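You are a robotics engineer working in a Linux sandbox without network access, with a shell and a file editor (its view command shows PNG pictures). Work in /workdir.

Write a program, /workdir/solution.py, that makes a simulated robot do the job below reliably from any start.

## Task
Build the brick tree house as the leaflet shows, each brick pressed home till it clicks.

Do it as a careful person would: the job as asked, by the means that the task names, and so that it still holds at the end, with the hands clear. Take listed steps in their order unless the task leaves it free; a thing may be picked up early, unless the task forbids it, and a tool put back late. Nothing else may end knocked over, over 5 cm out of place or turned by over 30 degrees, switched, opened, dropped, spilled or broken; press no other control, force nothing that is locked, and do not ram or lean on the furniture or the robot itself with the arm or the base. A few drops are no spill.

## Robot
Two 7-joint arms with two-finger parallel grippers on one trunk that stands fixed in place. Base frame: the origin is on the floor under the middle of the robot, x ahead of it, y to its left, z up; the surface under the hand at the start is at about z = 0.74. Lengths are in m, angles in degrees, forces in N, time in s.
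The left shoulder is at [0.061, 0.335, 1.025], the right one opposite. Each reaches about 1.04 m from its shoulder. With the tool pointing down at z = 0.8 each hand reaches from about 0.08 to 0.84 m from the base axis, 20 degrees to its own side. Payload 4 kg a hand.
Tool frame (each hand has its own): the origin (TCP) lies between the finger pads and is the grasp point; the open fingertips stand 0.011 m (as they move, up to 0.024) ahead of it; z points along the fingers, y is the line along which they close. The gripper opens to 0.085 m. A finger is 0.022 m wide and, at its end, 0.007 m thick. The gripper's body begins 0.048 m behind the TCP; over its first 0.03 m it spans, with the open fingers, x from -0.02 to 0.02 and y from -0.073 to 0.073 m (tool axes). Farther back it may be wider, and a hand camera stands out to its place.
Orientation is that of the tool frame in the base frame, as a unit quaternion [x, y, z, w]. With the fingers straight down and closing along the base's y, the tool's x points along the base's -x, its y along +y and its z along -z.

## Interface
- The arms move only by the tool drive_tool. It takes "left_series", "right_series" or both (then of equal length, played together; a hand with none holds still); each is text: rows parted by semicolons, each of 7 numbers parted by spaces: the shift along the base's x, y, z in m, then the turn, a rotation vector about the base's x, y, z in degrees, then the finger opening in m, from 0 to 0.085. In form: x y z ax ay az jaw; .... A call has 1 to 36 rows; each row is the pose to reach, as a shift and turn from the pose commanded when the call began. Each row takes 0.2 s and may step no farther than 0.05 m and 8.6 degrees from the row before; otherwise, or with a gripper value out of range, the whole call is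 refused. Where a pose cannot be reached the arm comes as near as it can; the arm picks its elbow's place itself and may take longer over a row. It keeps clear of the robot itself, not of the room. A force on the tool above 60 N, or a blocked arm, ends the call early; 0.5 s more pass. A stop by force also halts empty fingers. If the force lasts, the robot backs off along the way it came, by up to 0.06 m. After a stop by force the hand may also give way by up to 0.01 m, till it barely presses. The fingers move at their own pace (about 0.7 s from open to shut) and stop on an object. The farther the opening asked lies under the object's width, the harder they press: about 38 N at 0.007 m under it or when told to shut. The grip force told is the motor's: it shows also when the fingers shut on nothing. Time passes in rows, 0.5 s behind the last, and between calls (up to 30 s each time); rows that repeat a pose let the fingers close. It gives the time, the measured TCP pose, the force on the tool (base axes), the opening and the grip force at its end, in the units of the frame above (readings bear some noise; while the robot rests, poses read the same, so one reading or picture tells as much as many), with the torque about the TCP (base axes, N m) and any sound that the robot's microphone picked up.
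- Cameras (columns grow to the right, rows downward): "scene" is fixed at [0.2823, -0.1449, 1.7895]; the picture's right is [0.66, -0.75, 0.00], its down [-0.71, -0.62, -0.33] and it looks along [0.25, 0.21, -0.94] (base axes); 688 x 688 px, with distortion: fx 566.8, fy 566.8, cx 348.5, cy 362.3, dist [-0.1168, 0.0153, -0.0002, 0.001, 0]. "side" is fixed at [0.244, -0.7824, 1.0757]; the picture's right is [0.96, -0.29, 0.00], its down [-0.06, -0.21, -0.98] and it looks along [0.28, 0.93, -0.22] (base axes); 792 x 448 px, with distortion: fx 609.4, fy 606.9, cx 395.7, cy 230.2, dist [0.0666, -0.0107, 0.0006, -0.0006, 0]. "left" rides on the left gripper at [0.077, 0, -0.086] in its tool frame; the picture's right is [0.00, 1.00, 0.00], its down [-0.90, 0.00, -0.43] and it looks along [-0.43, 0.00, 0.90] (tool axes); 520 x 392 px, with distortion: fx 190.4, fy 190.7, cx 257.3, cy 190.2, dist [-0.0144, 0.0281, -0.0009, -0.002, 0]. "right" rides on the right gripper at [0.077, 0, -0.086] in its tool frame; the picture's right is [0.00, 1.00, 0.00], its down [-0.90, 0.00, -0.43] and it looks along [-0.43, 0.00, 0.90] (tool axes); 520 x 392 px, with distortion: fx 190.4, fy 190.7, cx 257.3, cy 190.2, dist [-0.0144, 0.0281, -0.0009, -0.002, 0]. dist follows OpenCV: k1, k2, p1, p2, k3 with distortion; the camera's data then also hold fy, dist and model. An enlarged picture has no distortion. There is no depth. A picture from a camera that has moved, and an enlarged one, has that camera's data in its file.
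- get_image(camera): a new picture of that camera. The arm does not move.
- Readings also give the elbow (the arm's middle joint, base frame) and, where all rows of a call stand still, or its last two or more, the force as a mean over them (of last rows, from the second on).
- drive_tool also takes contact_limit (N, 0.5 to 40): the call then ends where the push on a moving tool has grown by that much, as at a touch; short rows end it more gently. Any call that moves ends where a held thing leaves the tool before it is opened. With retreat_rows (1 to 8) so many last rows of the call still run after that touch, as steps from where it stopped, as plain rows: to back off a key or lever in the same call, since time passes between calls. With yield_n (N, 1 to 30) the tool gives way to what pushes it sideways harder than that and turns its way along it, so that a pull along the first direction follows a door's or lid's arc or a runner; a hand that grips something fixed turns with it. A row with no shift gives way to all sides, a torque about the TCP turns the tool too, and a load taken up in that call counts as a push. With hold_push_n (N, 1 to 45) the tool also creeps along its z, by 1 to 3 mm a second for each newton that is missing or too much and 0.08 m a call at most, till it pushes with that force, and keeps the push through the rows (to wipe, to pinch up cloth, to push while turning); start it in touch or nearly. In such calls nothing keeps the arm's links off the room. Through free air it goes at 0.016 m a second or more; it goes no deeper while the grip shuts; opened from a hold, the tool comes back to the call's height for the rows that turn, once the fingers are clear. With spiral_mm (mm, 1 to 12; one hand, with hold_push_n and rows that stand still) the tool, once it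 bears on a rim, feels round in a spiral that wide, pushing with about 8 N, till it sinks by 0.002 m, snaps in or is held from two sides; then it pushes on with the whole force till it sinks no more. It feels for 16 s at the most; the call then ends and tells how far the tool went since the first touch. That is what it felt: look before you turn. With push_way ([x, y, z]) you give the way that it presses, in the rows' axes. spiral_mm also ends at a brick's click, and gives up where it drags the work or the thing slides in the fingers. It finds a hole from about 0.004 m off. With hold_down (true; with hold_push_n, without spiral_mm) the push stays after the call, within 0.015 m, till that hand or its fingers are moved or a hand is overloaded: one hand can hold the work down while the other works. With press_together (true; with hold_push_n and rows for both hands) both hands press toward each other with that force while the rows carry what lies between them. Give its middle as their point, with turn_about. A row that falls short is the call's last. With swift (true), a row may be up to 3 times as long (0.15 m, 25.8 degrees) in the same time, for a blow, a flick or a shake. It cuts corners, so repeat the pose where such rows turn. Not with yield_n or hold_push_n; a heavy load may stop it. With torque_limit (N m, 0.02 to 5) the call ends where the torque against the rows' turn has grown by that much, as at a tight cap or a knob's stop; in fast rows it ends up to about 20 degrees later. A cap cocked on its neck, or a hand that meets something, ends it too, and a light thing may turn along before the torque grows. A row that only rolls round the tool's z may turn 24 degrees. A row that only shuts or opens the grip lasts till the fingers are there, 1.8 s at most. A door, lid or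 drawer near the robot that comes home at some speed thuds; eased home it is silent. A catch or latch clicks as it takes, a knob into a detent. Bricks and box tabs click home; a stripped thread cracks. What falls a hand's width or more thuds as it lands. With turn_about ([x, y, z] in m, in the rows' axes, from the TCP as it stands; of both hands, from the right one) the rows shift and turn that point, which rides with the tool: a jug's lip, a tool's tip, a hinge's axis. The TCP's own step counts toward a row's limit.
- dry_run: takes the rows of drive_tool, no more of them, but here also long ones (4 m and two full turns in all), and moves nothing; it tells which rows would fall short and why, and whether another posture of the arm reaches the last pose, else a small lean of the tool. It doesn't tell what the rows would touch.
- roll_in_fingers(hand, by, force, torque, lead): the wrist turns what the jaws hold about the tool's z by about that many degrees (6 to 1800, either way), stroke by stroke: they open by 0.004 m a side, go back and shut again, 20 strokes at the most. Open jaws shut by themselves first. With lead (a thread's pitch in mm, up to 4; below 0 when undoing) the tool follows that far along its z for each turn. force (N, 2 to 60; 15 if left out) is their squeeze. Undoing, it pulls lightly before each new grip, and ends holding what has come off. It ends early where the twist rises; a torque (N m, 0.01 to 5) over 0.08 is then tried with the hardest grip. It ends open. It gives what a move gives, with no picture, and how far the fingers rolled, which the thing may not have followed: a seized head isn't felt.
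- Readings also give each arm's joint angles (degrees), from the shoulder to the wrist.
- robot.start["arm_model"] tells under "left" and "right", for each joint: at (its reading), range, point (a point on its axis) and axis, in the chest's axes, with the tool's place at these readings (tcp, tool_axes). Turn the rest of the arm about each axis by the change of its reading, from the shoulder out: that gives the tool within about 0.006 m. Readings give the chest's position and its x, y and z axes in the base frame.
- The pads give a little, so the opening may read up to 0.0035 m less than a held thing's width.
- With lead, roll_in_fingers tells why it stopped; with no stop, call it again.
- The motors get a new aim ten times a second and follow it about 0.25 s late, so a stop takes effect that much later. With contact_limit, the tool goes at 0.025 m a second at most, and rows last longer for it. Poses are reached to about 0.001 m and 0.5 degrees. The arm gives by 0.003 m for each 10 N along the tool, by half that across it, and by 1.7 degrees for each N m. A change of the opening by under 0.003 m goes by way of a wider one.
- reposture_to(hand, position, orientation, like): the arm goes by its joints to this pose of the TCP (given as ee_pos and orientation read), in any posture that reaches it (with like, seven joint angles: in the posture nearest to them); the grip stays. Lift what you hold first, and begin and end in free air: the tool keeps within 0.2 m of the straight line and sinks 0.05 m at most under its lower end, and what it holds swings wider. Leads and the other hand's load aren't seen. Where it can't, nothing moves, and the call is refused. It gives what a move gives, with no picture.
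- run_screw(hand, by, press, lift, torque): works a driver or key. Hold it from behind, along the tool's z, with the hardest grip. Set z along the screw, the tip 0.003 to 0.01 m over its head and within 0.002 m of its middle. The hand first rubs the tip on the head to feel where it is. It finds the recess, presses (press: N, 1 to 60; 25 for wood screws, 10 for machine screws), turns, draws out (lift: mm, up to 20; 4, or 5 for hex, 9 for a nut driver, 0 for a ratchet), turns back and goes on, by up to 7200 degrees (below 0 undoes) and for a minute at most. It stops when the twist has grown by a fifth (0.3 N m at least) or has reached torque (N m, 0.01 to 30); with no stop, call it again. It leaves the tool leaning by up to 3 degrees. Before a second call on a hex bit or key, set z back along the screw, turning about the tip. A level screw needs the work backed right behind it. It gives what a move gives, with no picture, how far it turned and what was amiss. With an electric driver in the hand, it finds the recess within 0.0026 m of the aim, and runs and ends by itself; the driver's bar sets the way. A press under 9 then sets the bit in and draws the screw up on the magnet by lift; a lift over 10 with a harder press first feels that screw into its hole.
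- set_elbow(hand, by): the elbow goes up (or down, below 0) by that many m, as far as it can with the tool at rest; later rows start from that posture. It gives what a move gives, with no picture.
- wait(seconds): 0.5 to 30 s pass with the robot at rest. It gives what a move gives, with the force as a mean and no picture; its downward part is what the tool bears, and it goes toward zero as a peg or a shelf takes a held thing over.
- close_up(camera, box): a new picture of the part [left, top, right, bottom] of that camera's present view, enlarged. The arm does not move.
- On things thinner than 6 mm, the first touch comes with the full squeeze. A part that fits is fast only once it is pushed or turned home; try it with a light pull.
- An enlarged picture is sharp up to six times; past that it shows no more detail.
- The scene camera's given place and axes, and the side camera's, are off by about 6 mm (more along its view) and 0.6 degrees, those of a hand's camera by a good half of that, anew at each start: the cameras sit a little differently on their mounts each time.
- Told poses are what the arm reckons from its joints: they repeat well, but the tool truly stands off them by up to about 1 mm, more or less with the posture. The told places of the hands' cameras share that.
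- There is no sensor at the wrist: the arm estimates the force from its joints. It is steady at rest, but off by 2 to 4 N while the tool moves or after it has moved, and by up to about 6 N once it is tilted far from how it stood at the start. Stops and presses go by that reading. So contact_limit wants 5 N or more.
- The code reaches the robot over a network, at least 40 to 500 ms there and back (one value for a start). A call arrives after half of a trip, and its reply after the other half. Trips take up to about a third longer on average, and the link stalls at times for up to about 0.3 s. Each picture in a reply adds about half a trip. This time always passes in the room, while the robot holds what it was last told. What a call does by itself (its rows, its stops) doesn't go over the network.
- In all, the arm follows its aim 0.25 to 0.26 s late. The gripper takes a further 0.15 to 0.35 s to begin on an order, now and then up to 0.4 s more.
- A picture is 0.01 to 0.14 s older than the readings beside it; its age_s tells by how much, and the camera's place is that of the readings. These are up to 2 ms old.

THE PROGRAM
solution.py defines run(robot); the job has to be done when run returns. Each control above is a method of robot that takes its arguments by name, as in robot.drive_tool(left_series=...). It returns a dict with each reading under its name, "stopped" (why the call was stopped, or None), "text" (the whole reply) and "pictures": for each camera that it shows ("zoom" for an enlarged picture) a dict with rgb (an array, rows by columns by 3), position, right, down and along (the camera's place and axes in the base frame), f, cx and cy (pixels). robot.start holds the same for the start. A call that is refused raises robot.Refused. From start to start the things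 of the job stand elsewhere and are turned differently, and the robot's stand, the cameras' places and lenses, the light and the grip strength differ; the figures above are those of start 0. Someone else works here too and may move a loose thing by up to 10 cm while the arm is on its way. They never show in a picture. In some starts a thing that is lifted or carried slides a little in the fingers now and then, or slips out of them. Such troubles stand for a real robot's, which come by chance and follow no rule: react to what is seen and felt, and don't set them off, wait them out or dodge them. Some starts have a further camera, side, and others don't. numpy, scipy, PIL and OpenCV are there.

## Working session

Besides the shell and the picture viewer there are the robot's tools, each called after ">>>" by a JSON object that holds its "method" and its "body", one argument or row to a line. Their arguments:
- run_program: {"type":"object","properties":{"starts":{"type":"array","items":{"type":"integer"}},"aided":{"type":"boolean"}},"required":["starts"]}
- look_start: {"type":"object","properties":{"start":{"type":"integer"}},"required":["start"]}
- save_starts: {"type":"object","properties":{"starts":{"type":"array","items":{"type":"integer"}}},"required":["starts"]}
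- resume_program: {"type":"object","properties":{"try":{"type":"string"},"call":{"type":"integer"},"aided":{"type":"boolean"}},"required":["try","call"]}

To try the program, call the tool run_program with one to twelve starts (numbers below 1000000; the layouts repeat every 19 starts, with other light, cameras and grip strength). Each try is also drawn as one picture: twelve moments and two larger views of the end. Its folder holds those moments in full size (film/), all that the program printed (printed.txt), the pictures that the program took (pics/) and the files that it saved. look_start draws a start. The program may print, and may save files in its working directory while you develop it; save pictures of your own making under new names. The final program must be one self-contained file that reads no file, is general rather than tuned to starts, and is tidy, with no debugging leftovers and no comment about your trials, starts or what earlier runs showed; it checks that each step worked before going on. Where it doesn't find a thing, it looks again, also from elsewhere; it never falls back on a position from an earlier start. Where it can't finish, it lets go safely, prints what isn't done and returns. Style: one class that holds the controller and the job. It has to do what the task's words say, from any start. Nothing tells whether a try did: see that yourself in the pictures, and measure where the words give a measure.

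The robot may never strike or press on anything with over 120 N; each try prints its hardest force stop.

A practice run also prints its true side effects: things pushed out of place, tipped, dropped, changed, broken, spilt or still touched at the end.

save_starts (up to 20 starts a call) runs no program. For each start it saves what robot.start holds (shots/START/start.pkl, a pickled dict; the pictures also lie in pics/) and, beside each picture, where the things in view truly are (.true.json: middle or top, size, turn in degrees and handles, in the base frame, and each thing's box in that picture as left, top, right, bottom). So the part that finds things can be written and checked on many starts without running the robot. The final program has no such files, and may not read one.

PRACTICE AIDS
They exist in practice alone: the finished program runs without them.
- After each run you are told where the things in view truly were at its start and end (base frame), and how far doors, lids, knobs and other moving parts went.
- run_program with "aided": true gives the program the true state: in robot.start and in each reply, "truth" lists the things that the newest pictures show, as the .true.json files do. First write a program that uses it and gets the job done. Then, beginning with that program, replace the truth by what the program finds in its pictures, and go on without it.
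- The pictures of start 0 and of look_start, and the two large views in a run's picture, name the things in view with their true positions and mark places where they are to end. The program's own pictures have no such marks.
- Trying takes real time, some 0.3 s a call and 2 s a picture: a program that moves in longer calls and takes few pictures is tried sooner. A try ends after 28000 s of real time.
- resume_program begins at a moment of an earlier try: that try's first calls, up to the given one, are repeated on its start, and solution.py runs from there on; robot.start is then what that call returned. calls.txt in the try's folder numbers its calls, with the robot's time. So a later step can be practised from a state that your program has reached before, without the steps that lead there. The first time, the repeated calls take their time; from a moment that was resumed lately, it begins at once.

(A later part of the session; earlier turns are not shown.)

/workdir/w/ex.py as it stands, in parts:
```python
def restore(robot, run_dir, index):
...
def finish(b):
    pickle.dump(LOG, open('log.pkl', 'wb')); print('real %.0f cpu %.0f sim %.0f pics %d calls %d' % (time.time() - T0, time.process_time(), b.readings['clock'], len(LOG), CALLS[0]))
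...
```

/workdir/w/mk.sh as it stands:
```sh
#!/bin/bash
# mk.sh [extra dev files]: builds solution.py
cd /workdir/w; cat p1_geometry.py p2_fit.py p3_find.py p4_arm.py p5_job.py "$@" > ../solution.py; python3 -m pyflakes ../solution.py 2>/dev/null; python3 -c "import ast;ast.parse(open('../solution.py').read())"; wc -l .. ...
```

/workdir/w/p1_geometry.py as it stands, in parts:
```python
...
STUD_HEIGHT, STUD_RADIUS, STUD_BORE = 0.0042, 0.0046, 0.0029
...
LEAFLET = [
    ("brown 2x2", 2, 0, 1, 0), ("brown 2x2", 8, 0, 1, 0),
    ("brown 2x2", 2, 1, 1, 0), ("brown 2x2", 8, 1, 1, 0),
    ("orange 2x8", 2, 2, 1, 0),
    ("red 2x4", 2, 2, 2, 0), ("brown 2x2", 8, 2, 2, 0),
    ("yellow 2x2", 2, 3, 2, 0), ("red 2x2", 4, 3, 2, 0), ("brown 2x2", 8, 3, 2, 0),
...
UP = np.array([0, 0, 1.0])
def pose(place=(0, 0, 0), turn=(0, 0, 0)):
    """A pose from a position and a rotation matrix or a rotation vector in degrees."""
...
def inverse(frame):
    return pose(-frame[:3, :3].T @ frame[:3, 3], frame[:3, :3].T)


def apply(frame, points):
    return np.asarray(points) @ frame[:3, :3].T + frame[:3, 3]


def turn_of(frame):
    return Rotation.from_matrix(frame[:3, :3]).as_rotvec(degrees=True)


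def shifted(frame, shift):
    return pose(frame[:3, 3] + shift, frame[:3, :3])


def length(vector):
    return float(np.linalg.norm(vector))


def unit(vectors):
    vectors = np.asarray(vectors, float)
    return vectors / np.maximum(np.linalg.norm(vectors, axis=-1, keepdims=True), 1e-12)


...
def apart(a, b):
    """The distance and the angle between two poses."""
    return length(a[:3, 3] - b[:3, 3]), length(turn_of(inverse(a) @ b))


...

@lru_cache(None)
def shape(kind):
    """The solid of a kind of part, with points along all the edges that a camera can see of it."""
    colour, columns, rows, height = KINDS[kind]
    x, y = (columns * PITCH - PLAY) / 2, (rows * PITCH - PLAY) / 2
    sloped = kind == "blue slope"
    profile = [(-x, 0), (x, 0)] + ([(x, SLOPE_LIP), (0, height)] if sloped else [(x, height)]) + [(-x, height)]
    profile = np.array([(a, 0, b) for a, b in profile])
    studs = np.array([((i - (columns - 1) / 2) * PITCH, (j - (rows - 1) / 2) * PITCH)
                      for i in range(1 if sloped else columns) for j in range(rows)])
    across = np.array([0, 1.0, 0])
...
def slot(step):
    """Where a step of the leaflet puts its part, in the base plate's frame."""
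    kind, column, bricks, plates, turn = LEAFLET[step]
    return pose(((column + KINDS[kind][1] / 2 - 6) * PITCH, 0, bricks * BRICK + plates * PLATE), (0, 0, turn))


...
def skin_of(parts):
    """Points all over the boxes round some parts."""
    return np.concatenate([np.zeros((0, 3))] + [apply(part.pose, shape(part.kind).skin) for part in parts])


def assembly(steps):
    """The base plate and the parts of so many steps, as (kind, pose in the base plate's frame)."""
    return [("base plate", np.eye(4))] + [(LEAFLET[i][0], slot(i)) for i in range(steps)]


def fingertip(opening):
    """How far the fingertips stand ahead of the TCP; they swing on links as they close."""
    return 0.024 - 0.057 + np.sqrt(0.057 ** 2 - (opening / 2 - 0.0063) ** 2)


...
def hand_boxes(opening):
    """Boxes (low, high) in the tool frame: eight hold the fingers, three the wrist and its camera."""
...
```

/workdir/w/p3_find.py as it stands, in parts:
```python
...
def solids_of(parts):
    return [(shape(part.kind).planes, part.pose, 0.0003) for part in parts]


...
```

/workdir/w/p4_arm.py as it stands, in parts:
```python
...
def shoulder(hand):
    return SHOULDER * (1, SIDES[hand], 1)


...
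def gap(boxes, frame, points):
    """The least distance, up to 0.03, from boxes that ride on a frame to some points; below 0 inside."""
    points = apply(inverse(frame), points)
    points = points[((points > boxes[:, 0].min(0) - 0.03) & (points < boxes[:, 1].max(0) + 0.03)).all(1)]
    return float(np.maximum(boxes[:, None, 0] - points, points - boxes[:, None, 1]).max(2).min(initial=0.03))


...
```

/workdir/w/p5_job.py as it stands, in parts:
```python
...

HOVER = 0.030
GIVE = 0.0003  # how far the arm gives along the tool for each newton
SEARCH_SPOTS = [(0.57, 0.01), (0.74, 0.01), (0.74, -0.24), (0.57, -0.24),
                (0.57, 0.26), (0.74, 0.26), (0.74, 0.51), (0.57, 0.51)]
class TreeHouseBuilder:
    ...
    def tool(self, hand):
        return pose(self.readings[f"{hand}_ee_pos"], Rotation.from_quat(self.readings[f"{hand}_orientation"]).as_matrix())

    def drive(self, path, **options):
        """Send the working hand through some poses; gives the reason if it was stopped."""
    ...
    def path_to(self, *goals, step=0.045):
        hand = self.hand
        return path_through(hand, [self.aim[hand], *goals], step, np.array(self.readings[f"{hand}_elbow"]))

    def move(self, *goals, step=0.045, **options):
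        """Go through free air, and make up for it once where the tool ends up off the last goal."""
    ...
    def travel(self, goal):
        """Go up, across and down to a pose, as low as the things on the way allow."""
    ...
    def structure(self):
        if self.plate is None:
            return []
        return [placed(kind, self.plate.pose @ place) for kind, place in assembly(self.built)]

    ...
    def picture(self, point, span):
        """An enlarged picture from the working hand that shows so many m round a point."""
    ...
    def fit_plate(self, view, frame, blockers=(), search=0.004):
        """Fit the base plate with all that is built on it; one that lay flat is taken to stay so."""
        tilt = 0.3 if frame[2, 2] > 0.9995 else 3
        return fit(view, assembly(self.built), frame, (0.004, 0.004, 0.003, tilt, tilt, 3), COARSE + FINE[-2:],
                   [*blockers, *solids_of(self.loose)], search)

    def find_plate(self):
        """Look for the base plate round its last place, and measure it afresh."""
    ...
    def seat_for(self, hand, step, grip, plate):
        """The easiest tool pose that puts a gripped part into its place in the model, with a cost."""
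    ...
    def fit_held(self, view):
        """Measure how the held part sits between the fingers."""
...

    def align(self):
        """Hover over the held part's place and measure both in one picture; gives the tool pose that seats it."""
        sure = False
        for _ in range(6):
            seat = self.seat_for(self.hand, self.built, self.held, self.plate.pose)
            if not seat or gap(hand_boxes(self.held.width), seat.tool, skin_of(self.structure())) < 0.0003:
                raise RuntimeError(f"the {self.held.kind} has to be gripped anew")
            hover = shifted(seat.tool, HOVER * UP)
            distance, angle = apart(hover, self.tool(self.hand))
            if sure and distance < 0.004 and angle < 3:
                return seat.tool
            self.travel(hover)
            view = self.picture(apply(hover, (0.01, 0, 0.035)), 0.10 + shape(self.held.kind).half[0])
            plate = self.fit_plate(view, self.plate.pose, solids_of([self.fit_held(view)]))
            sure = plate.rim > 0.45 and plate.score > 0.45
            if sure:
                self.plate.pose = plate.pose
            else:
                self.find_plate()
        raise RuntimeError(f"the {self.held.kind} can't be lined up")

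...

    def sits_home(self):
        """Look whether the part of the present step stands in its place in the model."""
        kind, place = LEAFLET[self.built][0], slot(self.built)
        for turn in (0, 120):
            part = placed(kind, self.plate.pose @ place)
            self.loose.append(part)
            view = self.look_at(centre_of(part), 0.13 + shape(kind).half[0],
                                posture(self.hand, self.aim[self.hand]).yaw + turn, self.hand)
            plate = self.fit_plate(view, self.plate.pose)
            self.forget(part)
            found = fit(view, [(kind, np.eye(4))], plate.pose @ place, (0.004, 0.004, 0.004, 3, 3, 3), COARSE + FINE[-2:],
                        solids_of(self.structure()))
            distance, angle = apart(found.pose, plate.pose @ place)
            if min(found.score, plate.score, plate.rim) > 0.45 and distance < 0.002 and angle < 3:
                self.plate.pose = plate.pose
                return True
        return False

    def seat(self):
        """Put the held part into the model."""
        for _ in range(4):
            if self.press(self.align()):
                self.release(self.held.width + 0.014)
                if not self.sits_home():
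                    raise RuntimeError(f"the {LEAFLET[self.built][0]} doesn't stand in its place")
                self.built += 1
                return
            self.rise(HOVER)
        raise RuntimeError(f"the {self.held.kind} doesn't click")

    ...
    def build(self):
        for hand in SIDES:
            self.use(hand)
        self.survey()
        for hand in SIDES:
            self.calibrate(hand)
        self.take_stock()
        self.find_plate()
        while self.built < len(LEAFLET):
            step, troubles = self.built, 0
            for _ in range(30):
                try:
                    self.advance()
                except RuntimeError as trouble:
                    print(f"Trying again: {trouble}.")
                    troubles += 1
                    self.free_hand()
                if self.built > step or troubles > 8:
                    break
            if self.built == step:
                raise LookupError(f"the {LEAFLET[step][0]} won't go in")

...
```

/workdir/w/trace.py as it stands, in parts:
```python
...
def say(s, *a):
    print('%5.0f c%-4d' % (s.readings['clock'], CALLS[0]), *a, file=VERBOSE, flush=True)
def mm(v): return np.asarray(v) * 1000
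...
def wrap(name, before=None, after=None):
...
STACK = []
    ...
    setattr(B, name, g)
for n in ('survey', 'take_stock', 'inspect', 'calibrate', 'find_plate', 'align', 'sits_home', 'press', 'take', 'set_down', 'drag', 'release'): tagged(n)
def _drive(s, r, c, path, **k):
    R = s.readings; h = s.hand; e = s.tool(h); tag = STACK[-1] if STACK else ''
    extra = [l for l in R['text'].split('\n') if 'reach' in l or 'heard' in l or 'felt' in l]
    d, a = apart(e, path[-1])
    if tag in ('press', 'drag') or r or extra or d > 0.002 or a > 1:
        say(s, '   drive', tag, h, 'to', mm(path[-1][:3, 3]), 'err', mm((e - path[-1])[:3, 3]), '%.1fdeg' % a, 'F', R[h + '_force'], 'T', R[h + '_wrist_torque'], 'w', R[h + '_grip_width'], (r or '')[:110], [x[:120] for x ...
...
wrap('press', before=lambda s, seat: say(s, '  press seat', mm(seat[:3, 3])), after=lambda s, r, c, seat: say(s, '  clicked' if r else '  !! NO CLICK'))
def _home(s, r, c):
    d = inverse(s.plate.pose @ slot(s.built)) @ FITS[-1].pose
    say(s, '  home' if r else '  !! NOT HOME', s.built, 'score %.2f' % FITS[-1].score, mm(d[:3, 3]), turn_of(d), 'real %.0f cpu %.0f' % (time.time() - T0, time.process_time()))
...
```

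```bash
cd /workdir/w; cat > e6.py <<'E'

def run(robot):
    np.set_printoptions(precision=2, suppress=True, linewidth=200)
    b = restore(robot, '007_start0', 21); h = b.hand
    seat = b.align(); rng = np.random.default_rng(0)
    def rel():
        view = b.picture(apply(seat, (0.01, 0, 0.035)), 0.116)
        held = b.fit_held(view); pl = b.fit_plate(view, b.plate.pose, solids_of([held])); b.plate.pose = pl.pose
        s = pl.pose @ slot(b.built)
        return (held.pose - s)[:3, 3] - (0.00005, 0.00025, 0), s[:3, 3]
    b.move(shifted(seat, 0.008 * UP))
    for i in range(20):
        d, s0 = rel()
        r = (1.6, 1.3, 1.0, 0.7)[i % 4] / 1000; a = i * 2.4
        home = shifted(b.aim[h], -d + r * np.array([np.cos(a), np.sin(a), 0]))
        b.drive([shifted(home, z / 1000 * UP) for z in (8, 8, 6, 5, 4, 3, 2)])
        d1, s1 = rel()
        print('z before %.1f' % mm(d)[2], 'aim', mm(r * np.array([np.cos(a), np.sin(a)])), 'off', mm(d1), 'plate step', mm(s1 - s0)[:2], 'total %.2f' % mm(length((d1 + s1 - s0)[:2])), 'F', b.readings[h + '_force'])
        b.drive([shifted(home, z / 1000 * UP) for z in (5, 8)])
    finish(b)
E
./mk.sh trace.py ex.py e6.py
```

```text
1583 ../solution.py
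```

>>> {"method": "resume_program", "body": {
  "try": "007_start0",
  "call": 72
}}

```text
start 0: the program ran to its end; ended at 220 s after 83 calls; force stops 0; side effects: treehouse is still touched; picture: runs/013_start0/film.png
truly, at the start (base frame, m): green base plate middle [0.593, 0.019, 0.756], turned -95.0 degrees; brown two-by-two brick middle [0.615, 0.409, 0.763], turned -118.0 degrees; brown two-by-two brick middle [0.521, 0.395, 0.763], turned 26.0 degrees; brown two-by-two brick middle [0.683, -0.064, 0.763], turned -110.0 degrees; brown two-by-two brick middle [0.784, 0.284, 0.763], turned 0.0 degrees; orange two-by-eight building plate middle [0.746, 0.138, 0.756], turned 82.0 degrees; red two-by-four brick middle [0.758, -0.038, 0.763], turned -17.0 degrees; brown two-by-two brick middle [0.826, 0.34, 0.763], turned -21.0 degrees; yellow two-by-two brick middle [0.527, 0.175, 0.763], turned -106.0 degrees; red two-by-two brick middle [0.462, -0.192, 0.752], turned -148.0 degrees; brown two-by-two brick middle [0.462, 0.322, 0.752], turned 13.0 degrees; blue two-by-two sloped brick middle [0.597, 0.162, 0.763], turned -147.0 degrees; blue two-by-two sloped brick middle [0.467, 0.022, 0.757], turned -90.0 degrees; green two-by-six brick middle [0.741, 0.029, 0.763], turned -10.0 degrees; light green two-by-four brick middle [0.569, -0.19, 0.763], turned -140.0 degrees; green two-by-two brick middle [0.491, -0.055, 0.763], turned 63.0 degrees
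truly, at the end (base frame, m): green base plate middle [0.589, 0.023, 0.756], turned -95.0 degrees; brown two-by-two brick middle [0.593, 0.072, 0.777], turned 175.0 degrees; brown two-by-two brick middle [0.521, 0.395, 0.763], turned 26.0 degrees; brown two-by-two brick middle [0.585, -0.025, 0.769], turned -5.0 degrees; brown two-by-two brick middle [0.784, 0.284, 0.763], turned 0.0 degrees; orange two-by-eight building plate middle [0.746, 0.138, 0.756], turned 82.0 degrees; red two-by-four brick middle [0.758, -0.038, 0.763], turned -17.0 degrees; brown two-by-two brick middle [0.826, 0.34, 0.763], turned -21.0 degrees; yellow two-by-two brick middle [0.527, 0.175, 0.763], turned -106.0 degrees; red two-by-two brick middle [0.462, -0.192, 0.752], turned -148.0 degrees; brown two-by-two brick middle [0.462, 0.322, 0.752], turned 13.0 degrees; blue two-by-two sloped brick middle [0.597, 0.162, 0.763], turned -147.0 degrees; blue two-by-two sloped brick middle [0.467, 0.022, 0.757], turned -90.0 degrees; green two-by-six brick middle [0.741, 0.029, 0.763], turned -10.0 degrees; light green two-by-four brick middle [0.569, -0.19, 0.763], turned -140.0 degrees; green two-by-two brick middle [0.491, -0.055, 0.763], turned 63.0 degrees
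z before 8.8 aim [1.6 0. ] off [ 2.51 -0.58  4.1 ] plate step [0.03 0.25] total 2.56 F [-2.6, -0.6, 2.7]
z before 8.1 aim [-0.96  0.88] off [-0.6   0.76  4.16] plate step [-0.13 -0.17] total 0.93 F [-1.7, 1.5, 3.6]
z before 8.1 aim [ 0.09 -1.  ] off [ 0.24 -1.33  4.1 ] plate step [0.14 0.15] total 1.24 F [-3.5, 0.9, 4.1]
z before 8.3 aim [0.43 0.56] off [-0.07 -0.06  3.38] plate step [1.04 0.41] total 1.04 F [-3.6, 1.6, 3.7]
z before 3.9 aim [-1.58 -0.28] off [-1.41 -0.24  5.43] plate step [-0.48  0.11] total 1.90 F [-1.5, 0.2, 1.1]
z before 12.1 aim [ 1.1 -0.7] off [ 1.28 -0.21  3.97] plate step [-0.02  0.07] total 1.27 F [-2.2, 0.8, 3.2]
z before 7.8 aim [-0.26  0.97] off [-0.02 -0.01  3.3 ] plate step [-0.14  0.68] total 0.69 F [-2.4, 0.5, 3.2]
z before 7.5 aim [-0.32 -0.62] off [-0.02 -0.08  3.36] plate step [-0.41 -0.53] total 0.74 F [-1.6, 0.7, 2.0]
z before 8.6 aim [1.5  0.55] off [2.69 0.56 4.25] plate step [-0.12 -0.15] total 2.60 F [-2.8, 1.3, 4.0]
z before 7.6 aim [-1.2  0.5] off [-1.01 -0.11  4.39] plate step [0.23 0.03] total 0.79 F [-2.2, 2.2, 3.9]
z before 8.2 aim [ 0.42 -0.91] off [ 1.41 -1.01  4.31] plate step [-0.05  0.26] total 1.55 F [-2.6, 0.8, 2.8]
z before 7.9 aim [0.21 0.67] off [-0.03 -0.01  3.36] plate step [0.42 0.2 ] total 0.44 F [-1.4, 0.7, 1.6]
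z before 7.7 aim [-1.38 -0.8 ] off [-0.43 -1.13  4.41] plate step [ 0.36 -0.2 ] total 1.33 F [-2.5, 1.3, 3.6]
z before 8.6 aim [ 1.27 -0.28] off [ 2.05 -0.64  4.46] plate step [-0.03  0.29] total 2.05 F [-2.5, 2.2, 4.5]
z before 7.5 aim [-0.58  0.82] off [-0.06  0.2   3.24] plate step [-0.31  0.61] total 0.89 F [-0.9, -0.2, 2.2]
z before 4.1 aim [-0.09 -0.69] off [ 0.47 -0.8   6.22] plate step [-0.15  0.38] total 0.52 F [-1.5, 0.7, -1.2]
z before 12.0 aim [1.22 1.03] off [1.5  0.34 4.32] plate step [-0.42  0.19] total 1.20 F [-2.1, 1.3, 3.7]
z before 8.7 aim [-1.3   0.05] off [-0.01 -0.05  3.53] plate step [-1.18  0.28] total 1.21 F [-3.5, -0.6, 4.4]
z before 4.1 aim [ 0.71 -0.7 ] off [ 0.37 -0.68  4.6 ] plate step [0.7  0.06] total 1.23 F [0.2, 0.2, -0.5]
z before 11.5 aim [-0.03  0.7 ] off [0.54 0.76 4.32] plate step [ 0.31 -0.01] total 1.13 F [-3.5, 0.5, 3.7]
real 166 cpu 6 sim 220 pics 41 calls 83
```

```bash
cd /workdir/w
python3 - <<'E'
import re
s=open('p1_geometry.py').read()
s=s.replace('''def fingertip(opening):''','''@lru_cache(None)
def studs_under(step):
    """The feet of the studs that a step's part is pressed onto, in the base plate's frame."""
    feet = np.concatenate([apply(place, [(*stud, shape(kind).height) for stud in shape(kind).studs])
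                           for kind, place in assembly(step)])
    within = np.abs(apply(inverse(slot(step)), feet)) < (*shape(LEAFLET[step][0]).half[:2], 0.001)
    return feet[within.all(1)]


def fingertip(opening):''')
open('p1_geometry.py','w').write(s)
s=open('p5_job.py').read()
s=s.replace('''GIVE = 0.0003  # how far the arm gives along the tool for each newton
''','''SWERVE = 0.22  # an arm that presses down gives way outward by this share of what it gives upward
''')
a=s.index('    def align(self):'); b=s.index('    def sits_home(self):')
s=s[:a]+'''    def gauge(self):
        """Measure the held part and the model in one picture; None where the model can't be made out.

        Gives the move that takes the part into its place, and how far it is beside and above its studs.
        """
        solid = shape(self.held.kind)
        view = self.picture(apply(self.tool(self.hand), (0.01, 0, 0.035)), 0.10 + solid.half[0])
        held = self.fit_held(view)
        plate = self.fit_plate(view, self.plate.pose, solids_of([held]))
        if min(plate.rim, plate.score) < 0.45:
            return None
        self.plate.pose = plate.pose
        places = [plate.pose @ slot(self.built) @ pose(turn=(0, 0, turn)) for turn in range(0, 360, solid.period)]
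        way = min(places, key=lambda place: apart(place, held.pose)[1]) @ inverse(held.pose)
        studs = apply(plate.pose, studs_under(self.built))
        gaps = (apply(inverse(way), studs) - studs) @ plate.pose[:3, :3]
        return SimpleNamespace(way=way, beside=np.linalg.norm(gaps[:, :2], axis=1).max(), above=gaps[:, 2])

    def align(self):
        """Hover over the held part's place till it is measured from there; gives the aim that seats it."""
        for _ in range(6):
            seat = self.seat_for(self.hand, self.built, self.held, self.plate.pose)
            if not seat or gap(hand_boxes(self.held.width), seat.tool, skin_of(self.structure())) < 0.0003:
                raise RuntimeError(f"the {self.held.kind} has to be gripped anew")
            self.travel(shifted(seat.tool, HOVER * UP))
            found = self.gauge()
            if not found:
                self.find_plate()
            elif found.beside < 0.005 and length(turn_of(found.way)) < 3:
                return found.way @ self.aim[self.hand]
        raise RuntimeError(f"the {self.held.kind} can't be lined up")

    def bearing_down(self, seat, depth):
        """The aim that bears straight down on the studs, by so much past their tops."""
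        outward = unit((seat[:3, 3] - shoulder(self.hand)) * (1, 1, 0))
        return shifted(seat, (STUD_HEIGHT - depth) * UP - SWERVE * max(depth, 0) * outward)

    def engage(self, seat):
        """Rest the held part lightly on its studs, and shift it till it is in line; gives its aim then, or None."""
        if self.drive(self.path_to(self.bearing_down(seat, -0.003), step=0.005), contact_limit=8):
            return None
        for _ in range(5):
            self.drive([self.bearing_down(seat, depth) for depth in (-0.002, -0.002, -0.001, 0, 0.001, 0.002, 0.003)])
            found = self.gauge()
            if not found:
                return None
            if found.beside < 0.0006 and found.above.max() < STUD_HEIGHT + 0.0005:
                return seat
            self.drive([self.bearing_down(seat, -0.002)])
            seat = shifted(found.way @ seat, min(found.above.mean(), STUD_HEIGHT) * UP)
        return None

    def press(self, seat):
        """Press the held part home, take the load off again and tell whether it clicked and lies flush."""
        hand, clicked = self.hand, False
        enough = 4.2 * len(studs_under(self.built))
        for depth in np.arange(0.007, 0.045, 0.004):
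            stopped = self.drive(self.path_to(self.bearing_down(seat, depth), step=0.002))
            clicked |= "click" in self.readings.get("heard", "")
            if stopped or self.readings[f"{hand}_force"][2] > enough + 12 * (not clicked):
                break
        self.drive(self.path_to(shifted(seat, ((self.tool(hand) - seat)[2, 3] - 0.001) * UP), step=0.006))
        found = self.gauge()
        return clicked and bool(found) and found.above.max() < 0.0012

'''+s[b:]
s=s.replace('''            if self.press(self.align()):
''','''            seat = self.engage(self.align())
            if seat is not None and self.press(seat):
''').replace("doesn't click\")","doesn't click home\")")
open('p5_job.py','w').write(s)
s=open('trace.py').read()
s=s.replace("'align', 'sits_home', 'press',","'align', 'engage', 'sits_home', 'press',")
s=s.replace("if tag in ('press', 'drag')","if tag in ('press', 'engage', 'drag')")
s=s.replace("def _home(","""def _gauge(s, r, c):
    if r:
        st = apply(s.plate.pose, studs_under(s.built)); g = (apply(inverse(r.way), st) - st).mean(0); t = s.tool(s.hand)
        say(s, '   GAUGE', STACK[-1] if STACK else '', s.built, 'off(tool xy) %.2f %.2f' % tuple(mm(g @ t[:3, :2])), 'beside %.2f above %.2f %.2f' % (mm(r.beside), mm(r.above.min()), mm(r.above.max())), 'turn', turn_of(inverse(r.way)) @ t[:3, :3])
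    else: say(s, '   !! GAUGE none')
wrap('gauge', after=_gauge)
def _home(""")
open('trace.py','w').write(s)
E
sed -i 's/if self.built > step or troubles > 8:/if self.built > step or troubles > MAX_TROUBLES:/' p5_job.py; sed -i 's/^HOVER = 0.030/HOVER = 0.030\nMAX_TROUBLES = 8/' p5_job.py; echo 'MAX_TROUBLES = 2' >> trace.py; ./mk.sh trace.py
```

```text
1584 ../solution.py
```

>>> {"method": "run_program", "body": {
  "starts": [0,13],
  "aided": true
}}

```text
start 0: the program ran to its end; ended at 578 s after 388 calls; force stops 0; side effects: none; picture: runs/014_start0/film.png
truly, at the start (base frame, m): green base plate middle [0.593, 0.019, 0.756], turned -95.0 degrees; brown two-by-two brick middle [0.615, 0.409, 0.763], turned -118.0 degrees; brown two-by-two brick middle [0.521, 0.395, 0.763], turned 26.0 degrees; brown two-by-two brick middle [0.683, -0.064, 0.763], turned -110.0 degrees; brown two-by-two brick middle [0.784, 0.284, 0.763], turned 0.0 degrees; orange two-by-eight building plate middle [0.746, 0.138, 0.756], turned 82.0 degrees; red two-by-four brick middle [0.758, -0.038, 0.763], turned -17.0 degrees; brown two-by-two brick middle [0.826, 0.34, 0.763], turned -21.0 degrees; yellow two-by-two brick middle [0.527, 0.175, 0.763], turned -106.0 degrees; red two-by-two brick middle [0.462, -0.192, 0.752], turned -148.0 degrees; brown two-by-two brick middle [0.462, 0.322, 0.752], turned 13.0 degrees; blue two-by-two sloped brick middle [0.597, 0.162, 0.763], turned -147.0 degrees; blue two-by-two sloped brick middle [0.467, 0.022, 0.757], turned -90.0 degrees; green two-by-six brick middle [0.741, 0.029, 0.763], turned -10.0 degrees; light green two-by-four brick middle [0.569, -0.19, 0.763], turned -140.0 degrees; green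 two-by-two brick middle [0.491, -0.055, 0.763], turned 63.0 degrees
truly, at the end (base frame, m): green base plate middle [0.595, 0.017, 0.756], turned -95.0 degrees; brown two-by-two brick middle [0.6, 0.065, 0.769], turned 175.0 degrees; brown two-by-two brick middle [0.591, -0.031, 0.788], turned -95.0 degrees; brown two-by-two brick middle [0.591, -0.031, 0.769], turned -5.0 degrees; brown two-by-two brick middle [0.6, 0.065, 0.814], turned -95.0 degrees; orange two-by-eight building plate middle [0.595, 0.017, 0.801], turned 85.0 degrees; red two-by-four brick middle [0.592, -0.015, 0.814], turned 85.0 degrees; brown two-by-two brick middle [0.6, 0.065, 0.833], turned -95.0 degrees; yellow two-by-two brick middle [0.591, -0.031, 0.833], turned 174.0 degrees; red two-by-two brick middle [0.594, 0.001, 0.833], turned 175.0 degrees; brown two-by-two brick middle [0.6, 0.065, 0.788], turned -96.0 degrees; blue two-by-two sloped brick middle [0.594, 0.001, 0.852], turned 84.0 degrees; blue two-by-two sloped brick middle [0.591, -0.031, 0.852], turned -96.0 degrees; green two-by-six brick middle [0.601, 0.065, 0.852], turned -95.0 degrees; light green two-by-four brick middle [0.601, 0.065, 0.872], turned -95.0 degrees; green two-by-two brick middle [0.601, 0.065, 0.891], turned -5.0 degrees
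The tree house is built: every part clicked home and was seen in its place.
real 793 cpu 47 sim 578 pics 94 calls 388

start 13: the program ran to its end; ended at 626 s after 415 calls; force stops 2, the hardest at 63 N; side effects: treehouse is still touched; treehouse is still touched; treehouse is still touched; picture: runs/014_start13/film.png
truly, at the start (base frame, m): green base plate middle [0.616, 0.091, 0.756], turned 91.0 degrees; brown two-by-two brick middle [0.478, 0.363, 0.763], turned -149.0 degrees; brown two-by-two brick middle [0.55, 0.509, 0.763], turned 167.0 degrees; brown two-by-two brick middle [0.522, -0.025, 0.763], turned -175.0 degrees; brown two-by-two brick middle [0.631, 0.431, 0.763], turned 67.0 degrees; orange two-by-eight building plate middle [0.788, -0.293, 0.756], turned -39.0 degrees; red two-by-four brick middle [0.61, -0.098, 0.763], turned 86.0 degrees; brown two-by-two brick middle [0.707, 0.183, 0.763], turned -35.0 degrees; yellow two-by-two brick middle [0.505, 0.207, 0.763], turned -141.0 degrees; red two-by-two brick middle [0.755, -0.103, 0.763], turned -65.0 degrees; brown two-by-two brick middle [0.464, 0.279, 0.758], turned -175.0 degrees; blue two-by-two sloped brick middle [0.791, 0.473, 0.763], turned 33.0 degrees; blue two-by-two sloped brick middle [0.469, -0.03, 0.757], turned 3.0 degrees; green two-by-six brick middle [0.57, 0.277, 0.763], turned -5.0 degrees; light green two-by-four brick middle [0.635, -0.228, 0.763], turned -63.0 degrees; green two-by-two brick middle [0.741, 0.081, 0.763], turned -62.0 degrees
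truly, at the end (base frame, m): green base plate middle [0.352, 0.474, 0.906], turned 79.0 degrees; brown two-by-two brick middle [0.361, 0.519, 0.927], turned 169.0 degrees; brown two-by-two brick middle [0.361, 0.511, 0.971], turned -10.0 degrees; brown two-by-two brick middle [0.343, 0.422, 0.93], turned 79.0 degrees; brown two-by-two brick middle [0.343, 0.426, 0.911], turned -11.0 degrees; orange two-by-eight building plate middle [0.352, 0.467, 0.95], turned 79.0 degrees; red two-by-four brick middle [0.346, 0.434, 0.958], turned 79.0 degrees; brown two-by-two brick middle [0.361, 0.515, 0.946], turned -101.0 degrees; yellow two-by-two brick middle [0.343, 0.415, 0.974], turned 169.0 degrees; red two-by-two brick middle [0.349, 0.446, 0.98], turned -11.0 degrees; brown two-by-two brick middle [0.36, 0.508, 0.99], turned 79.0 degrees; blue two-by-two sloped brick middle [0.342, 0.412, 0.993], turned -101.0 degrees; blue two-by-two sloped brick middle [0.349, 0.443, 0.998], turned 79.0 degrees; green two-by-six brick middle [0.36, 0.505, 1.009], turned -100.0 degrees; light green two-by-four brick middle [0.36, 0.502, 1.028], turned 80.0 degrees; green two-by-two brick middle [0.36, 0.499, 1.047], turned -100.0 degrees
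Trying again: the blue slope has to be gripped anew.
Trying again: the green 2x2 has to be gripped anew.
Stopped: the left hand met something. Not built in: green 2x2.
real 904 cpu 47 sim 626 pics 97 calls 415
```

View /workdir/runs/014_start0/film.png

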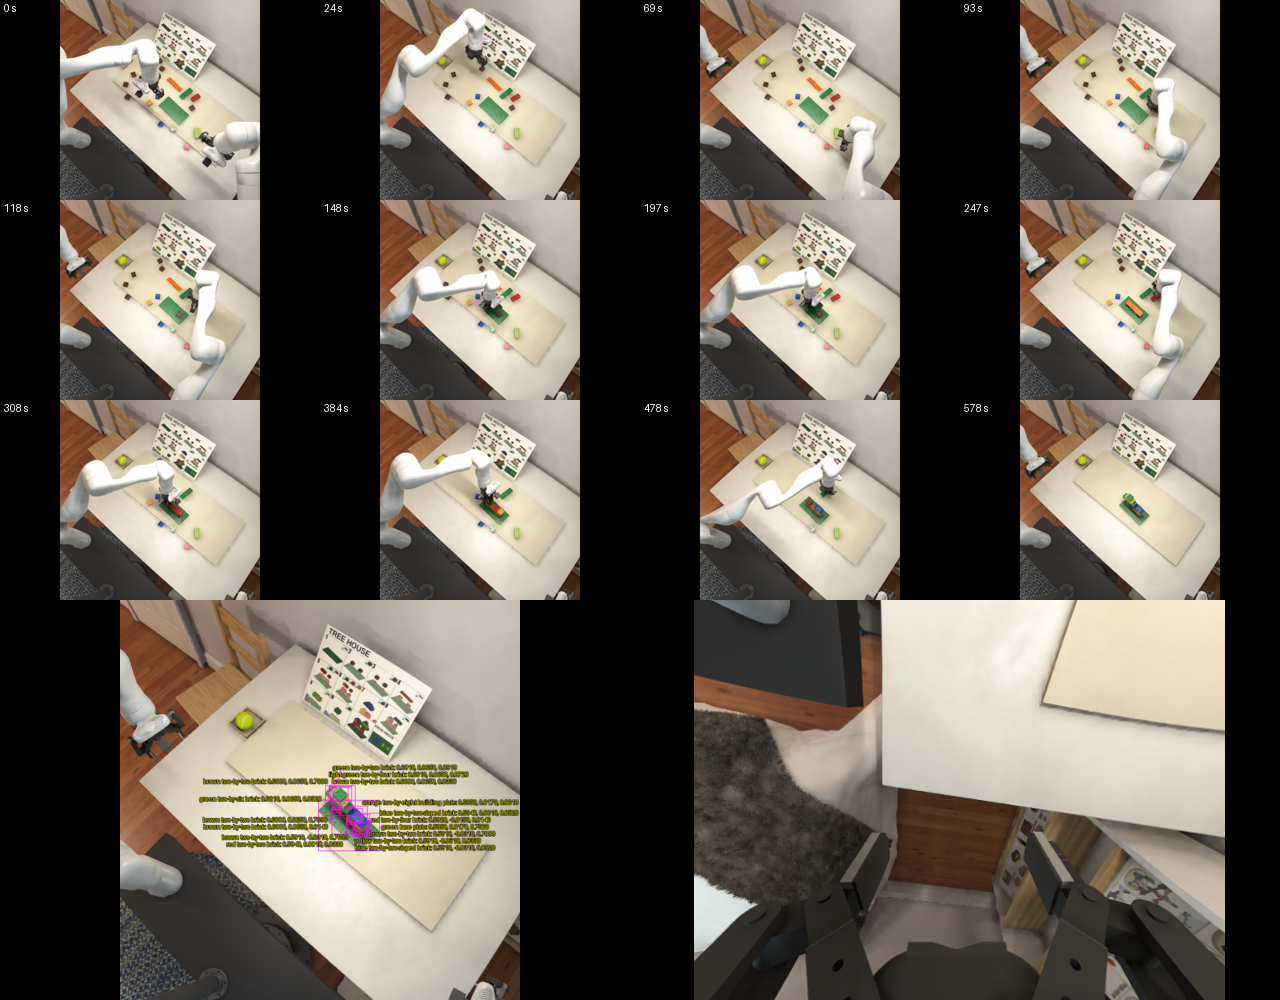

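```bash
cd /workdir; grep "GAUGE\|click\|CLICK\|TAKE\|home\|!!" runs/014_start0/trace.txt | sed 's/drive press//; s/ T \[[^]]*\]//' | cut -c1-150
```

```text
   87 c38   TAKE brown 2x2@[683 -64 761] tilt0 yaw70 m0.85 right lean 0 gripcost 0.0 cost 0.3 open 0.048 SEAT 0
   98 c44      GAUGE align 0 off(tool xy) -0.39 -0.21 beside 0.62 above 30.04 30.44 turn [0.  1.4 0.1]
  101 c47      GAUGE engage 0 off(tool xy) -0.07 -0.05 beside 0.08 above 3.41 3.55 turn [-0.1  0.4  0.1]
  108 c52       right to [585.1 -30.2 768.8] err [ 4.4  2.1 18.7] 0.9deg F [-1.6, -0.6, 26.4] w 0.0315  ['heard: click']
  109 c54      GAUGE press 0 off(tool xy) -0.38 0.01 beside 0.41 above 0.03 0.13 turn [ 0.  -0.4  0.3]
  109 c54     clicked
  113 c58     pic 19 sits_home right [590. -27. 768.] 0.15
  113 c58     home 0 score 0.70 [ 0.  -0.   0.5] [-0.2  0.6  0.3] real 141 cpu 23
  128 c64   TAKE brown 2x2@[615 408 761] tilt0 yaw62 m0.85 left lean 0 gripcost 0.0 cost 0.2 open 0.048 SEAT 1
  138 c70      GAUGE align 1 off(tool xy) 0.06 0.05 beside 0.23 above 29.39 29.62 turn [ 0.1  0.7 -0.8]
  142 c73      GAUGE engage 1 off(tool xy) -0.25 -0.06 beside 0.23 above 3.44 3.80 turn [ 0.1 -1.1  0.1]
  146 c76       left to [594.4  69.4 777.5] err [ 3.  -1.7 10.6] 0.6deg F [-2.3, 0.4, 14.3] w 0.0319  ['heard: click']
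  148 c79      GAUGE press 1 off(tool xy) -0.28 -0.07 beside 0.29 above 0.02 0.29 turn [ 0.1 -0.9 -0. ]
  148 c79     clicked
  152 c83     pic 25 sits_home left [597.  67. 768.] 0.15
  152 c83     home 1 score 0.78 [ 0.6 -0.  -0.5] [-0.1 -0.7 -0.1] real 192 cpu 25
  156 c85   TAKE brown 2x2@[520 394 761] tilt0 yaw26 m0.84 left lean 0 gripcost 0.0 cost 0.2 open 0.048 SEAT 2
  167 c91      GAUGE align 2 off(tool xy) 2.86 0.30 beside 2.77 above 30.47 30.77 turn [0.2 0.9 0. ]
  170 c94      GAUGE engage 2 off(tool xy) -0.59 -0.02 beside 0.55 above 3.06 3.10 turn [-0.1 -0.  -0.1]
  174 c97       left to [587.3 -25.1 796.2] err [ 2.6 -1.7 10.9] 0.4deg F [-1.8, 1.5, 15.7] w 0.0315  ['heard: click']
  177 c100     GAUGE press 2 off(tool xy) 0.33 -0.10 beside 0.35 above 0.22 0.50 turn [0.1 0.9 0. ]
  177 c100    clicked
  180 c104    pic 30 sits_home left [590. -30. 787.] 0.15
  180 c104    home 2 score 0.76 [ 0.3 -0.1 -0.1] [ 0.  -0.6  0. ] real 230 cpu 26
  184 c106  TAKE brown 2x2@[462 321 750] tilt0 yaw12 m0.79 left lean 0 gripcost 0.0 cost 0.3 open 0.048 SEAT 3
  195 c112     GAUGE align 3 off(tool xy) 2.59 -0.54 beside 2.58 above 30.10 30.36 turn [0.3 0.6 0.3]
  199 c115     GAUGE engage 3 off(tool xy) -0.27 -0.03 beside 0.27 above 3.20 3.29 turn [-0.3  0.   0.2]
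  202 c118      left to [595.3  69.3 796. ] err [ 2.9 -1.5 10.6] 0.5deg F [-1.5, 1.7, 13.4] w 0.0315  ['heard: click']
  205 c121     GAUGE press 3 off(tool xy) 0.44 -0.15 beside 0.52 above 0.38 0.61 turn [-0.   0.8  0.2]
  205 c121    clicked
  208 c125    pic 35 sits_home left [597.  66. 787.] 0.15
  208 c125    home 3 score 0.75 [ 0.9 -0.  -0.1] [ 0.1 -2.4 -0.1] real 267 cpu 27
  210 c127  TAKE orange 2x8@[746 137 754] tilt0 yaw82 m0.78 left lean 0 gripcost 0.0 cost 0.9 open 0.048 SEAT 4
  220 c133     GAUGE align 4 off(tool xy) 0.12 1.09 beside 1.06 above 30.64 31.04 turn [-0.   0.2  0.1]
  224 c136     GAUGE engage 4 off(tool xy) 0.32 -0.11 beside 0.39 above 3.83 4.08 turn [-0.  -0.1  0. ]
  232 c142      left to [589.2  20.9 796.9] err [ 5.  -2.8 21.6] 1.3deg F [-2.2, 1.9, 30.2] w 0.0315  ['heard: click']
  236 c146     GAUGE press 4 off(tool xy) 0.14 -0.28 beside 0.37 above 0.33 0.54 turn [-0.1 -0.1  0.1]
  236 c146    clicked
  239 c150    pic 40 sits_home left [594.  19. 800.] 0.19
  239 c150    home 4 score 0.79 [-0.4  0.1  0.4] [ 0.2 -0.  -0.1] real 320 cpu 29
  247 c153  TAKE red 2x4@[759 -38 761] tilt0 yaw163 m0.73 right lean 15 gripcost 0.2 cost 2.1 open 0.048 SEAT 5
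  260 c159     GAUGE align 5 off(tool xy) 5.65 -0.08 beside 2.31 above 30.54 31.01 turn [-0.1 -0.5  0.1]
  264 c162     GAUGE engage 5 off(tool xy) 0.60 0.07 beside 0.37 above 3.43 3.64 turn [-0.5 -0.1 -0. ]
  271 c168      right to [586.3 -20.6 810.9] err [ 4.6  2.7 22.7] 1.6deg F [1.4, -3.2, 32.1] w 0.0315  ['heard: click']
  274 c171     GAUGE press 5 off(tool xy) -0.30 0.14 beside 0.38 above -0.02 0.13 turn [-0.2 -0.1  0.1]
  274 c171    clicked
  278 c175    pic 45 sits_home right [592. -12. 812.] 0.16
  278 c175    home 5 score 0.76 [-0.1 -0.1  0.1] [ 0.4 -0.1  0.1] real 372 cpu 32
  286 c178  TAKE brown 2x2@[784 283 761] tilt0 yaw-1 m0.79 left lean 8 gripcost 0.1 cost 0.8 open 0.048 SEAT 6
  298 c184     GAUGE align 6 off(tool xy) 4.36 0.80 beside 0.87 above 30.53 30.60 turn [ 0.  -0.2  0.1]
  302 c187     GAUGE engage 6 off(tool xy) 0.04 -0.05 beside 0.37 above 2.93 3.13 turn [ 0.7 -0.1  0.2]
  308 c192      left to [594.9  73.  814. ] err [ 4.1 -2.1 18.2] 1.0deg F [-3.3, 0.1, 25.0] w 0.0315  ['heard: click']
  309 c194     GAUGE press 6 off(tool xy) -0.38 -0.21 beside 0.45 above -0.35 -0.24 turn [ 0.1 -0.2  0.3]
  309 c194    clicked
  313 c198    pic 50 sits_home left [599.  65. 813.] 0.15
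  313 c198    home 6 score 0.77 [ 0.9 -0.1 -0.9] [ 0.1 -0.5  0. ] real 429 cpu 33
  317 c200  TAKE yellow 2x2@[527 174 761] tilt0 yaw74 m0.78 left lean 0 gripcost 0.0 cost 0.2 open 0.048 SEAT 7
  327 c206     GAUGE align 7 off(tool xy) 1.51 1.23 beside 2.03 above 31.20 31.25 turn [0.  0.2 0.2]
  331 c209     GAUGE engage 7 off(tool xy) 0.09 -0.02 beside 0.12 above 3.50 3.63 turn [0.2 0.2 0.2]
  337 c214      left to [587.3 -26.  832.5] err [ 3.1 -2.8 18.6] 1.0deg F [-2.0, 0.9, 22.5] w 0.0315  ['heard: click']
  339 c216     GAUGE press 7 off(tool xy) 0.05 -0.12 beside 0.20 above 0.01 0.10 turn [ 0.1 -0.3  0.4]
  339 c216    clicked
  343 c220    pic 55 sits_home left [591. -31. 832.] 0.15
  343 c220    home 7 score 0.88 [-0.1  0.   0.3] [ 0.2 -0.5 -0.1] real 466 cpu 35
  346 c222  TAKE red 2x2@[ 462 -193  750] tilt0 yaw32 m0.82 left lean 0 gripcost 0.4 cost 0.7 open 0.048 SEAT 8
  356 c228     GAUGE align 8 off(tool xy) -1.17 0.05 beside 1.20 above 29.57 29.73 turn [0.1 0.4 0.2]
  360 c231     GAUGE engage 8 off(tool xy) -0.34 0.08 beside 0.33 above 3.37 3.55 turn [-0.  -0.6  0. ]
  364 c234      left to [591.1   1.3 846.2] err [ 2.2 -1.3  9.8] 0.5deg F [-3.2, 1.2, 14.4] w 0.0315  ['heard: click']
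  366 c237     GAUGE press 8 off(tool xy) -1.25 0.01 beside 1.26 above -0.48 0.35 turn [ 0. -3.  0.]
  366 c237    clicked
  370 c241    pic 60 sits_home left [593.  -0. 832.] 0.15
  370 c241    home 8 score 0.82 [-0.1 -0.   0.5] [-0.1 -0.1 -0. ] real 500 cpu 36
  374 c243  TAKE brown 2x2@[826 339 761] tilt0 yaw69 m0.84 left lean 15 gripcost 0.2 cost 1.8 open 0.048 SEAT 9
  384 c249     GAUGE align 9 off(tool xy) 8.53 0.34 beside 1.13 above 28.59 28.85 turn [-0.5  0.6  0.7]
  388 c252     GAUGE engage 9 off(tool xy) 0.45 -0.22 beside 0.41 above 2.83 3.03 turn [ 0.4 -0.4 -0.3]
  394 c257      left to [595.6  72.1 835.2] err [ 4.4 -1.5 17.6] 0.8deg F [-3.3, 2.3, 24.8] w 0.0315  ['heard: click']
  396 c259     GAUGE press 9 off(tool xy) -0.26 -0.27 beside 0.42 above -0.33 -0.20 turn [-0.3 -0.1 -0.5]
  396 c259    clicked
  400 c263    pic 65 sits_home left [599.  63. 832.] 0.15
  400 c263    home 9 score 0.76 [ 0.9 -0.3 -0.9] [ 0.4 -0.7  0.2] real 536 cpu 37
  402 c265  TAKE blue slope@[467  21 755] tilt22 yaw-91 m0.79 left lean 22 gripcost 0.0 cost 0.7 open 0.048 SEAT 10
  412 c271     GAUGE align 10 off(tool xy) 1.01 0.77 beside 1.45 above 30.76 31.22 turn [-0.8 -0.9  1.2]
  416 c274     GAUGE engage 10 off(tool xy) 0.19 -0.10 beside 0.19 above 3.16 3.32 turn [0.2 0.4 0.2]
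  419 c276      left to [588.9 -29.2 863.9] err [ 1.7 -0.5  7.3] 0.6deg F [-1.5, 0.3, 10.3] w 0.0319  ['heard: click']
  422 c280     GAUGE press 10 off(tool xy) -0.06 -0.11 beside 0.17 above -0.23 -0.10 turn [0.3 0.2 0.2]
  422 c280    clicked
  426 c284    pic 70 sits_home left [591. -31. 851.] 0.15
  426 c284    home 10 score 0.84 [-0.5 -0.1 -0.5] [-0.3  1.9  0.2] real 567 cpu 39
  431 c286  TAKE blue slope@[597 161 761] tilt0 yaw-147 m0.86 left lean 0 gripcost 0.0 cost 0.5 open 0.048 SEAT 11
  443 c292     GAUGE align 11 off(tool xy) 1.30 0.34 beside 1.46 above 30.68 30.69 turn [-0.  -0.   0.2]
  447 c296     GAUGE align 11 off(tool xy) -0.74 0.74 beside 1.01 above 29.71 29.74 turn [ 0.1 -0.  -0.1]
  451 c299     GAUGE engage 11 off(tool xy) 0.48 -0.41 beside 0.72 above 5.17 5.36 turn [-0.  -0.7 -0.3]
  454 c302     GAUGE engage 11 off(tool xy) -0.10 0.35 beside 0.41 above 3.72 3.84 turn [-0.2  0.2  0.1]
  460 c307      left to [590.7   4.8 850.7] err [ 3.6 -2.2 19.4] 1.2deg F [-1.5, 0.9, 25.6] w 0.0315  ['heard: click']
  462 c309     GAUGE press 11 off(tool xy) -1.15 -0.00 beside 1.16 above -0.80 -0.40 turn [-0.4 -1.1  0.1]
  462 c309    clicked
  466 c313    pic 77 sits_home left [594.   0. 851.] 0.15
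  466 c313    home 11 score 0.79 [0.3 0.  0.4] [ 0.4 -0.8 -0.1] real 612 cpu 41
  470 c315  TAKE green 2x6@[741  28 761] tilt0 yaw170 m0.75 left lean 8 gripcost 0.1 cost 1.0 open 0.048 SEAT 12
  483 c321     GAUGE align 12 off(tool xy) 4.92 0.53 beside 1.21 above 29.96 30.12 turn [ 0.5  0.1 -0.4]
  486 c324     GAUGE engage 12 off(tool xy) 0.13 -0.18 beside 0.37 above 3.16 3.36 turn [ 0.3 -0.4 -0.1]
  493 c329      left to [597.4  69.8 853.1] err [ 3.7 -1.7 18.1] 0.8deg F [-0.6, 0.4, 23.1] w 0.0315  ['heard: click']
  494 c331     GAUGE press 12 off(tool xy) -0.38 -0.37 beside 0.51 above -0.30 -0.04 turn [-0.3 -0.7 -0. ]
  494 c331    clicked
  498 c335    pic 82 sits_home left [600.  64. 851.] 0.18
  498 c335    home 12 score 0.81 [ 0.2 -0.3 -0.5] [ 0.6 -0.4 -0.1] real 649 cpu 44
  505 c338  TAKE light green 2x4@[ 569 -190  761] tilt0 yaw40 m0.77 right lean 0 gripcost 0.0 cost 0.4 open 0.048 SEAT 13
  515 c344     GAUGE align 13 off(tool xy) -1.24 -1.17 beside 1.95 above 30.86 31.09 turn [-0.6 -0.1  0.6]
  519 c347     GAUGE engage 13 off(tool xy) -0.15 0.01 beside 0.19 above 3.65 3.75 turn [ 0.2  0.  -0.1]
  526 c353      right to [596.9  61.  867. ] err [ 3.8  2.9 23.3] 1.3deg F [2.3, 1.1, 27.9] w 0.0315  ['heard: click']
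  530 c357     GAUGE press 13 off(tool xy) -0.16 0.25 beside 0.40 above 0.27 0.85 turn [ 0.4 -0.6 -0.2]
  530 c357    clicked
  534 c361    pic 87 sits_home right [601.  65. 869.] 0.16
  534 c361    home 13 score 0.75 [-0.1 -0.3  0.5] [0.  1.1 0.1] real 712 cpu 45
  544 c364  TAKE green 2x2@[491 -56 761] tilt0 yaw62 m0.79 left lean 0 gripcost 0.0 cost 0.3 open 0.048 SEAT 14
  556 c370     GAUGE align 14 off(tool xy) 0.17 1.72 beside 1.80 above 29.80 30.03 turn [0.1 0.8 0.2]
  560 c373     GAUGE engage 14 off(tool xy) 0.89 -0.54 beside 1.22 above 3.92 3.96 turn [0.1 0.  0.4]
  563 c376     GAUGE engage 14 off(tool xy) -0.48 -0.04 beside 0.43 above 3.04 3.16 turn [ 0.2  0.2 -0.1]
  569 c381      left to [597.7  68.1 891. ] err [ 3.3 -1.7 18.1] 1.0deg F [-0.6, 0.2, 24.3] w 0.0315  ['heard: click']
  570 c383     GAUGE press 14 off(tool xy) -0.41 -0.15 beside 0.45 above -0.22 -0.18 turn [ 0.   0.1 -0. ]
  570 c383    clicked
  574 c387    pic 93 sits_home left [601.  63. 889.] 0.15
  574 c387    home 14 score 0.85 [ 0.7 -0.1 -0.7] [ 0.1 -0.1  0.3] real 790 cpu 47
```

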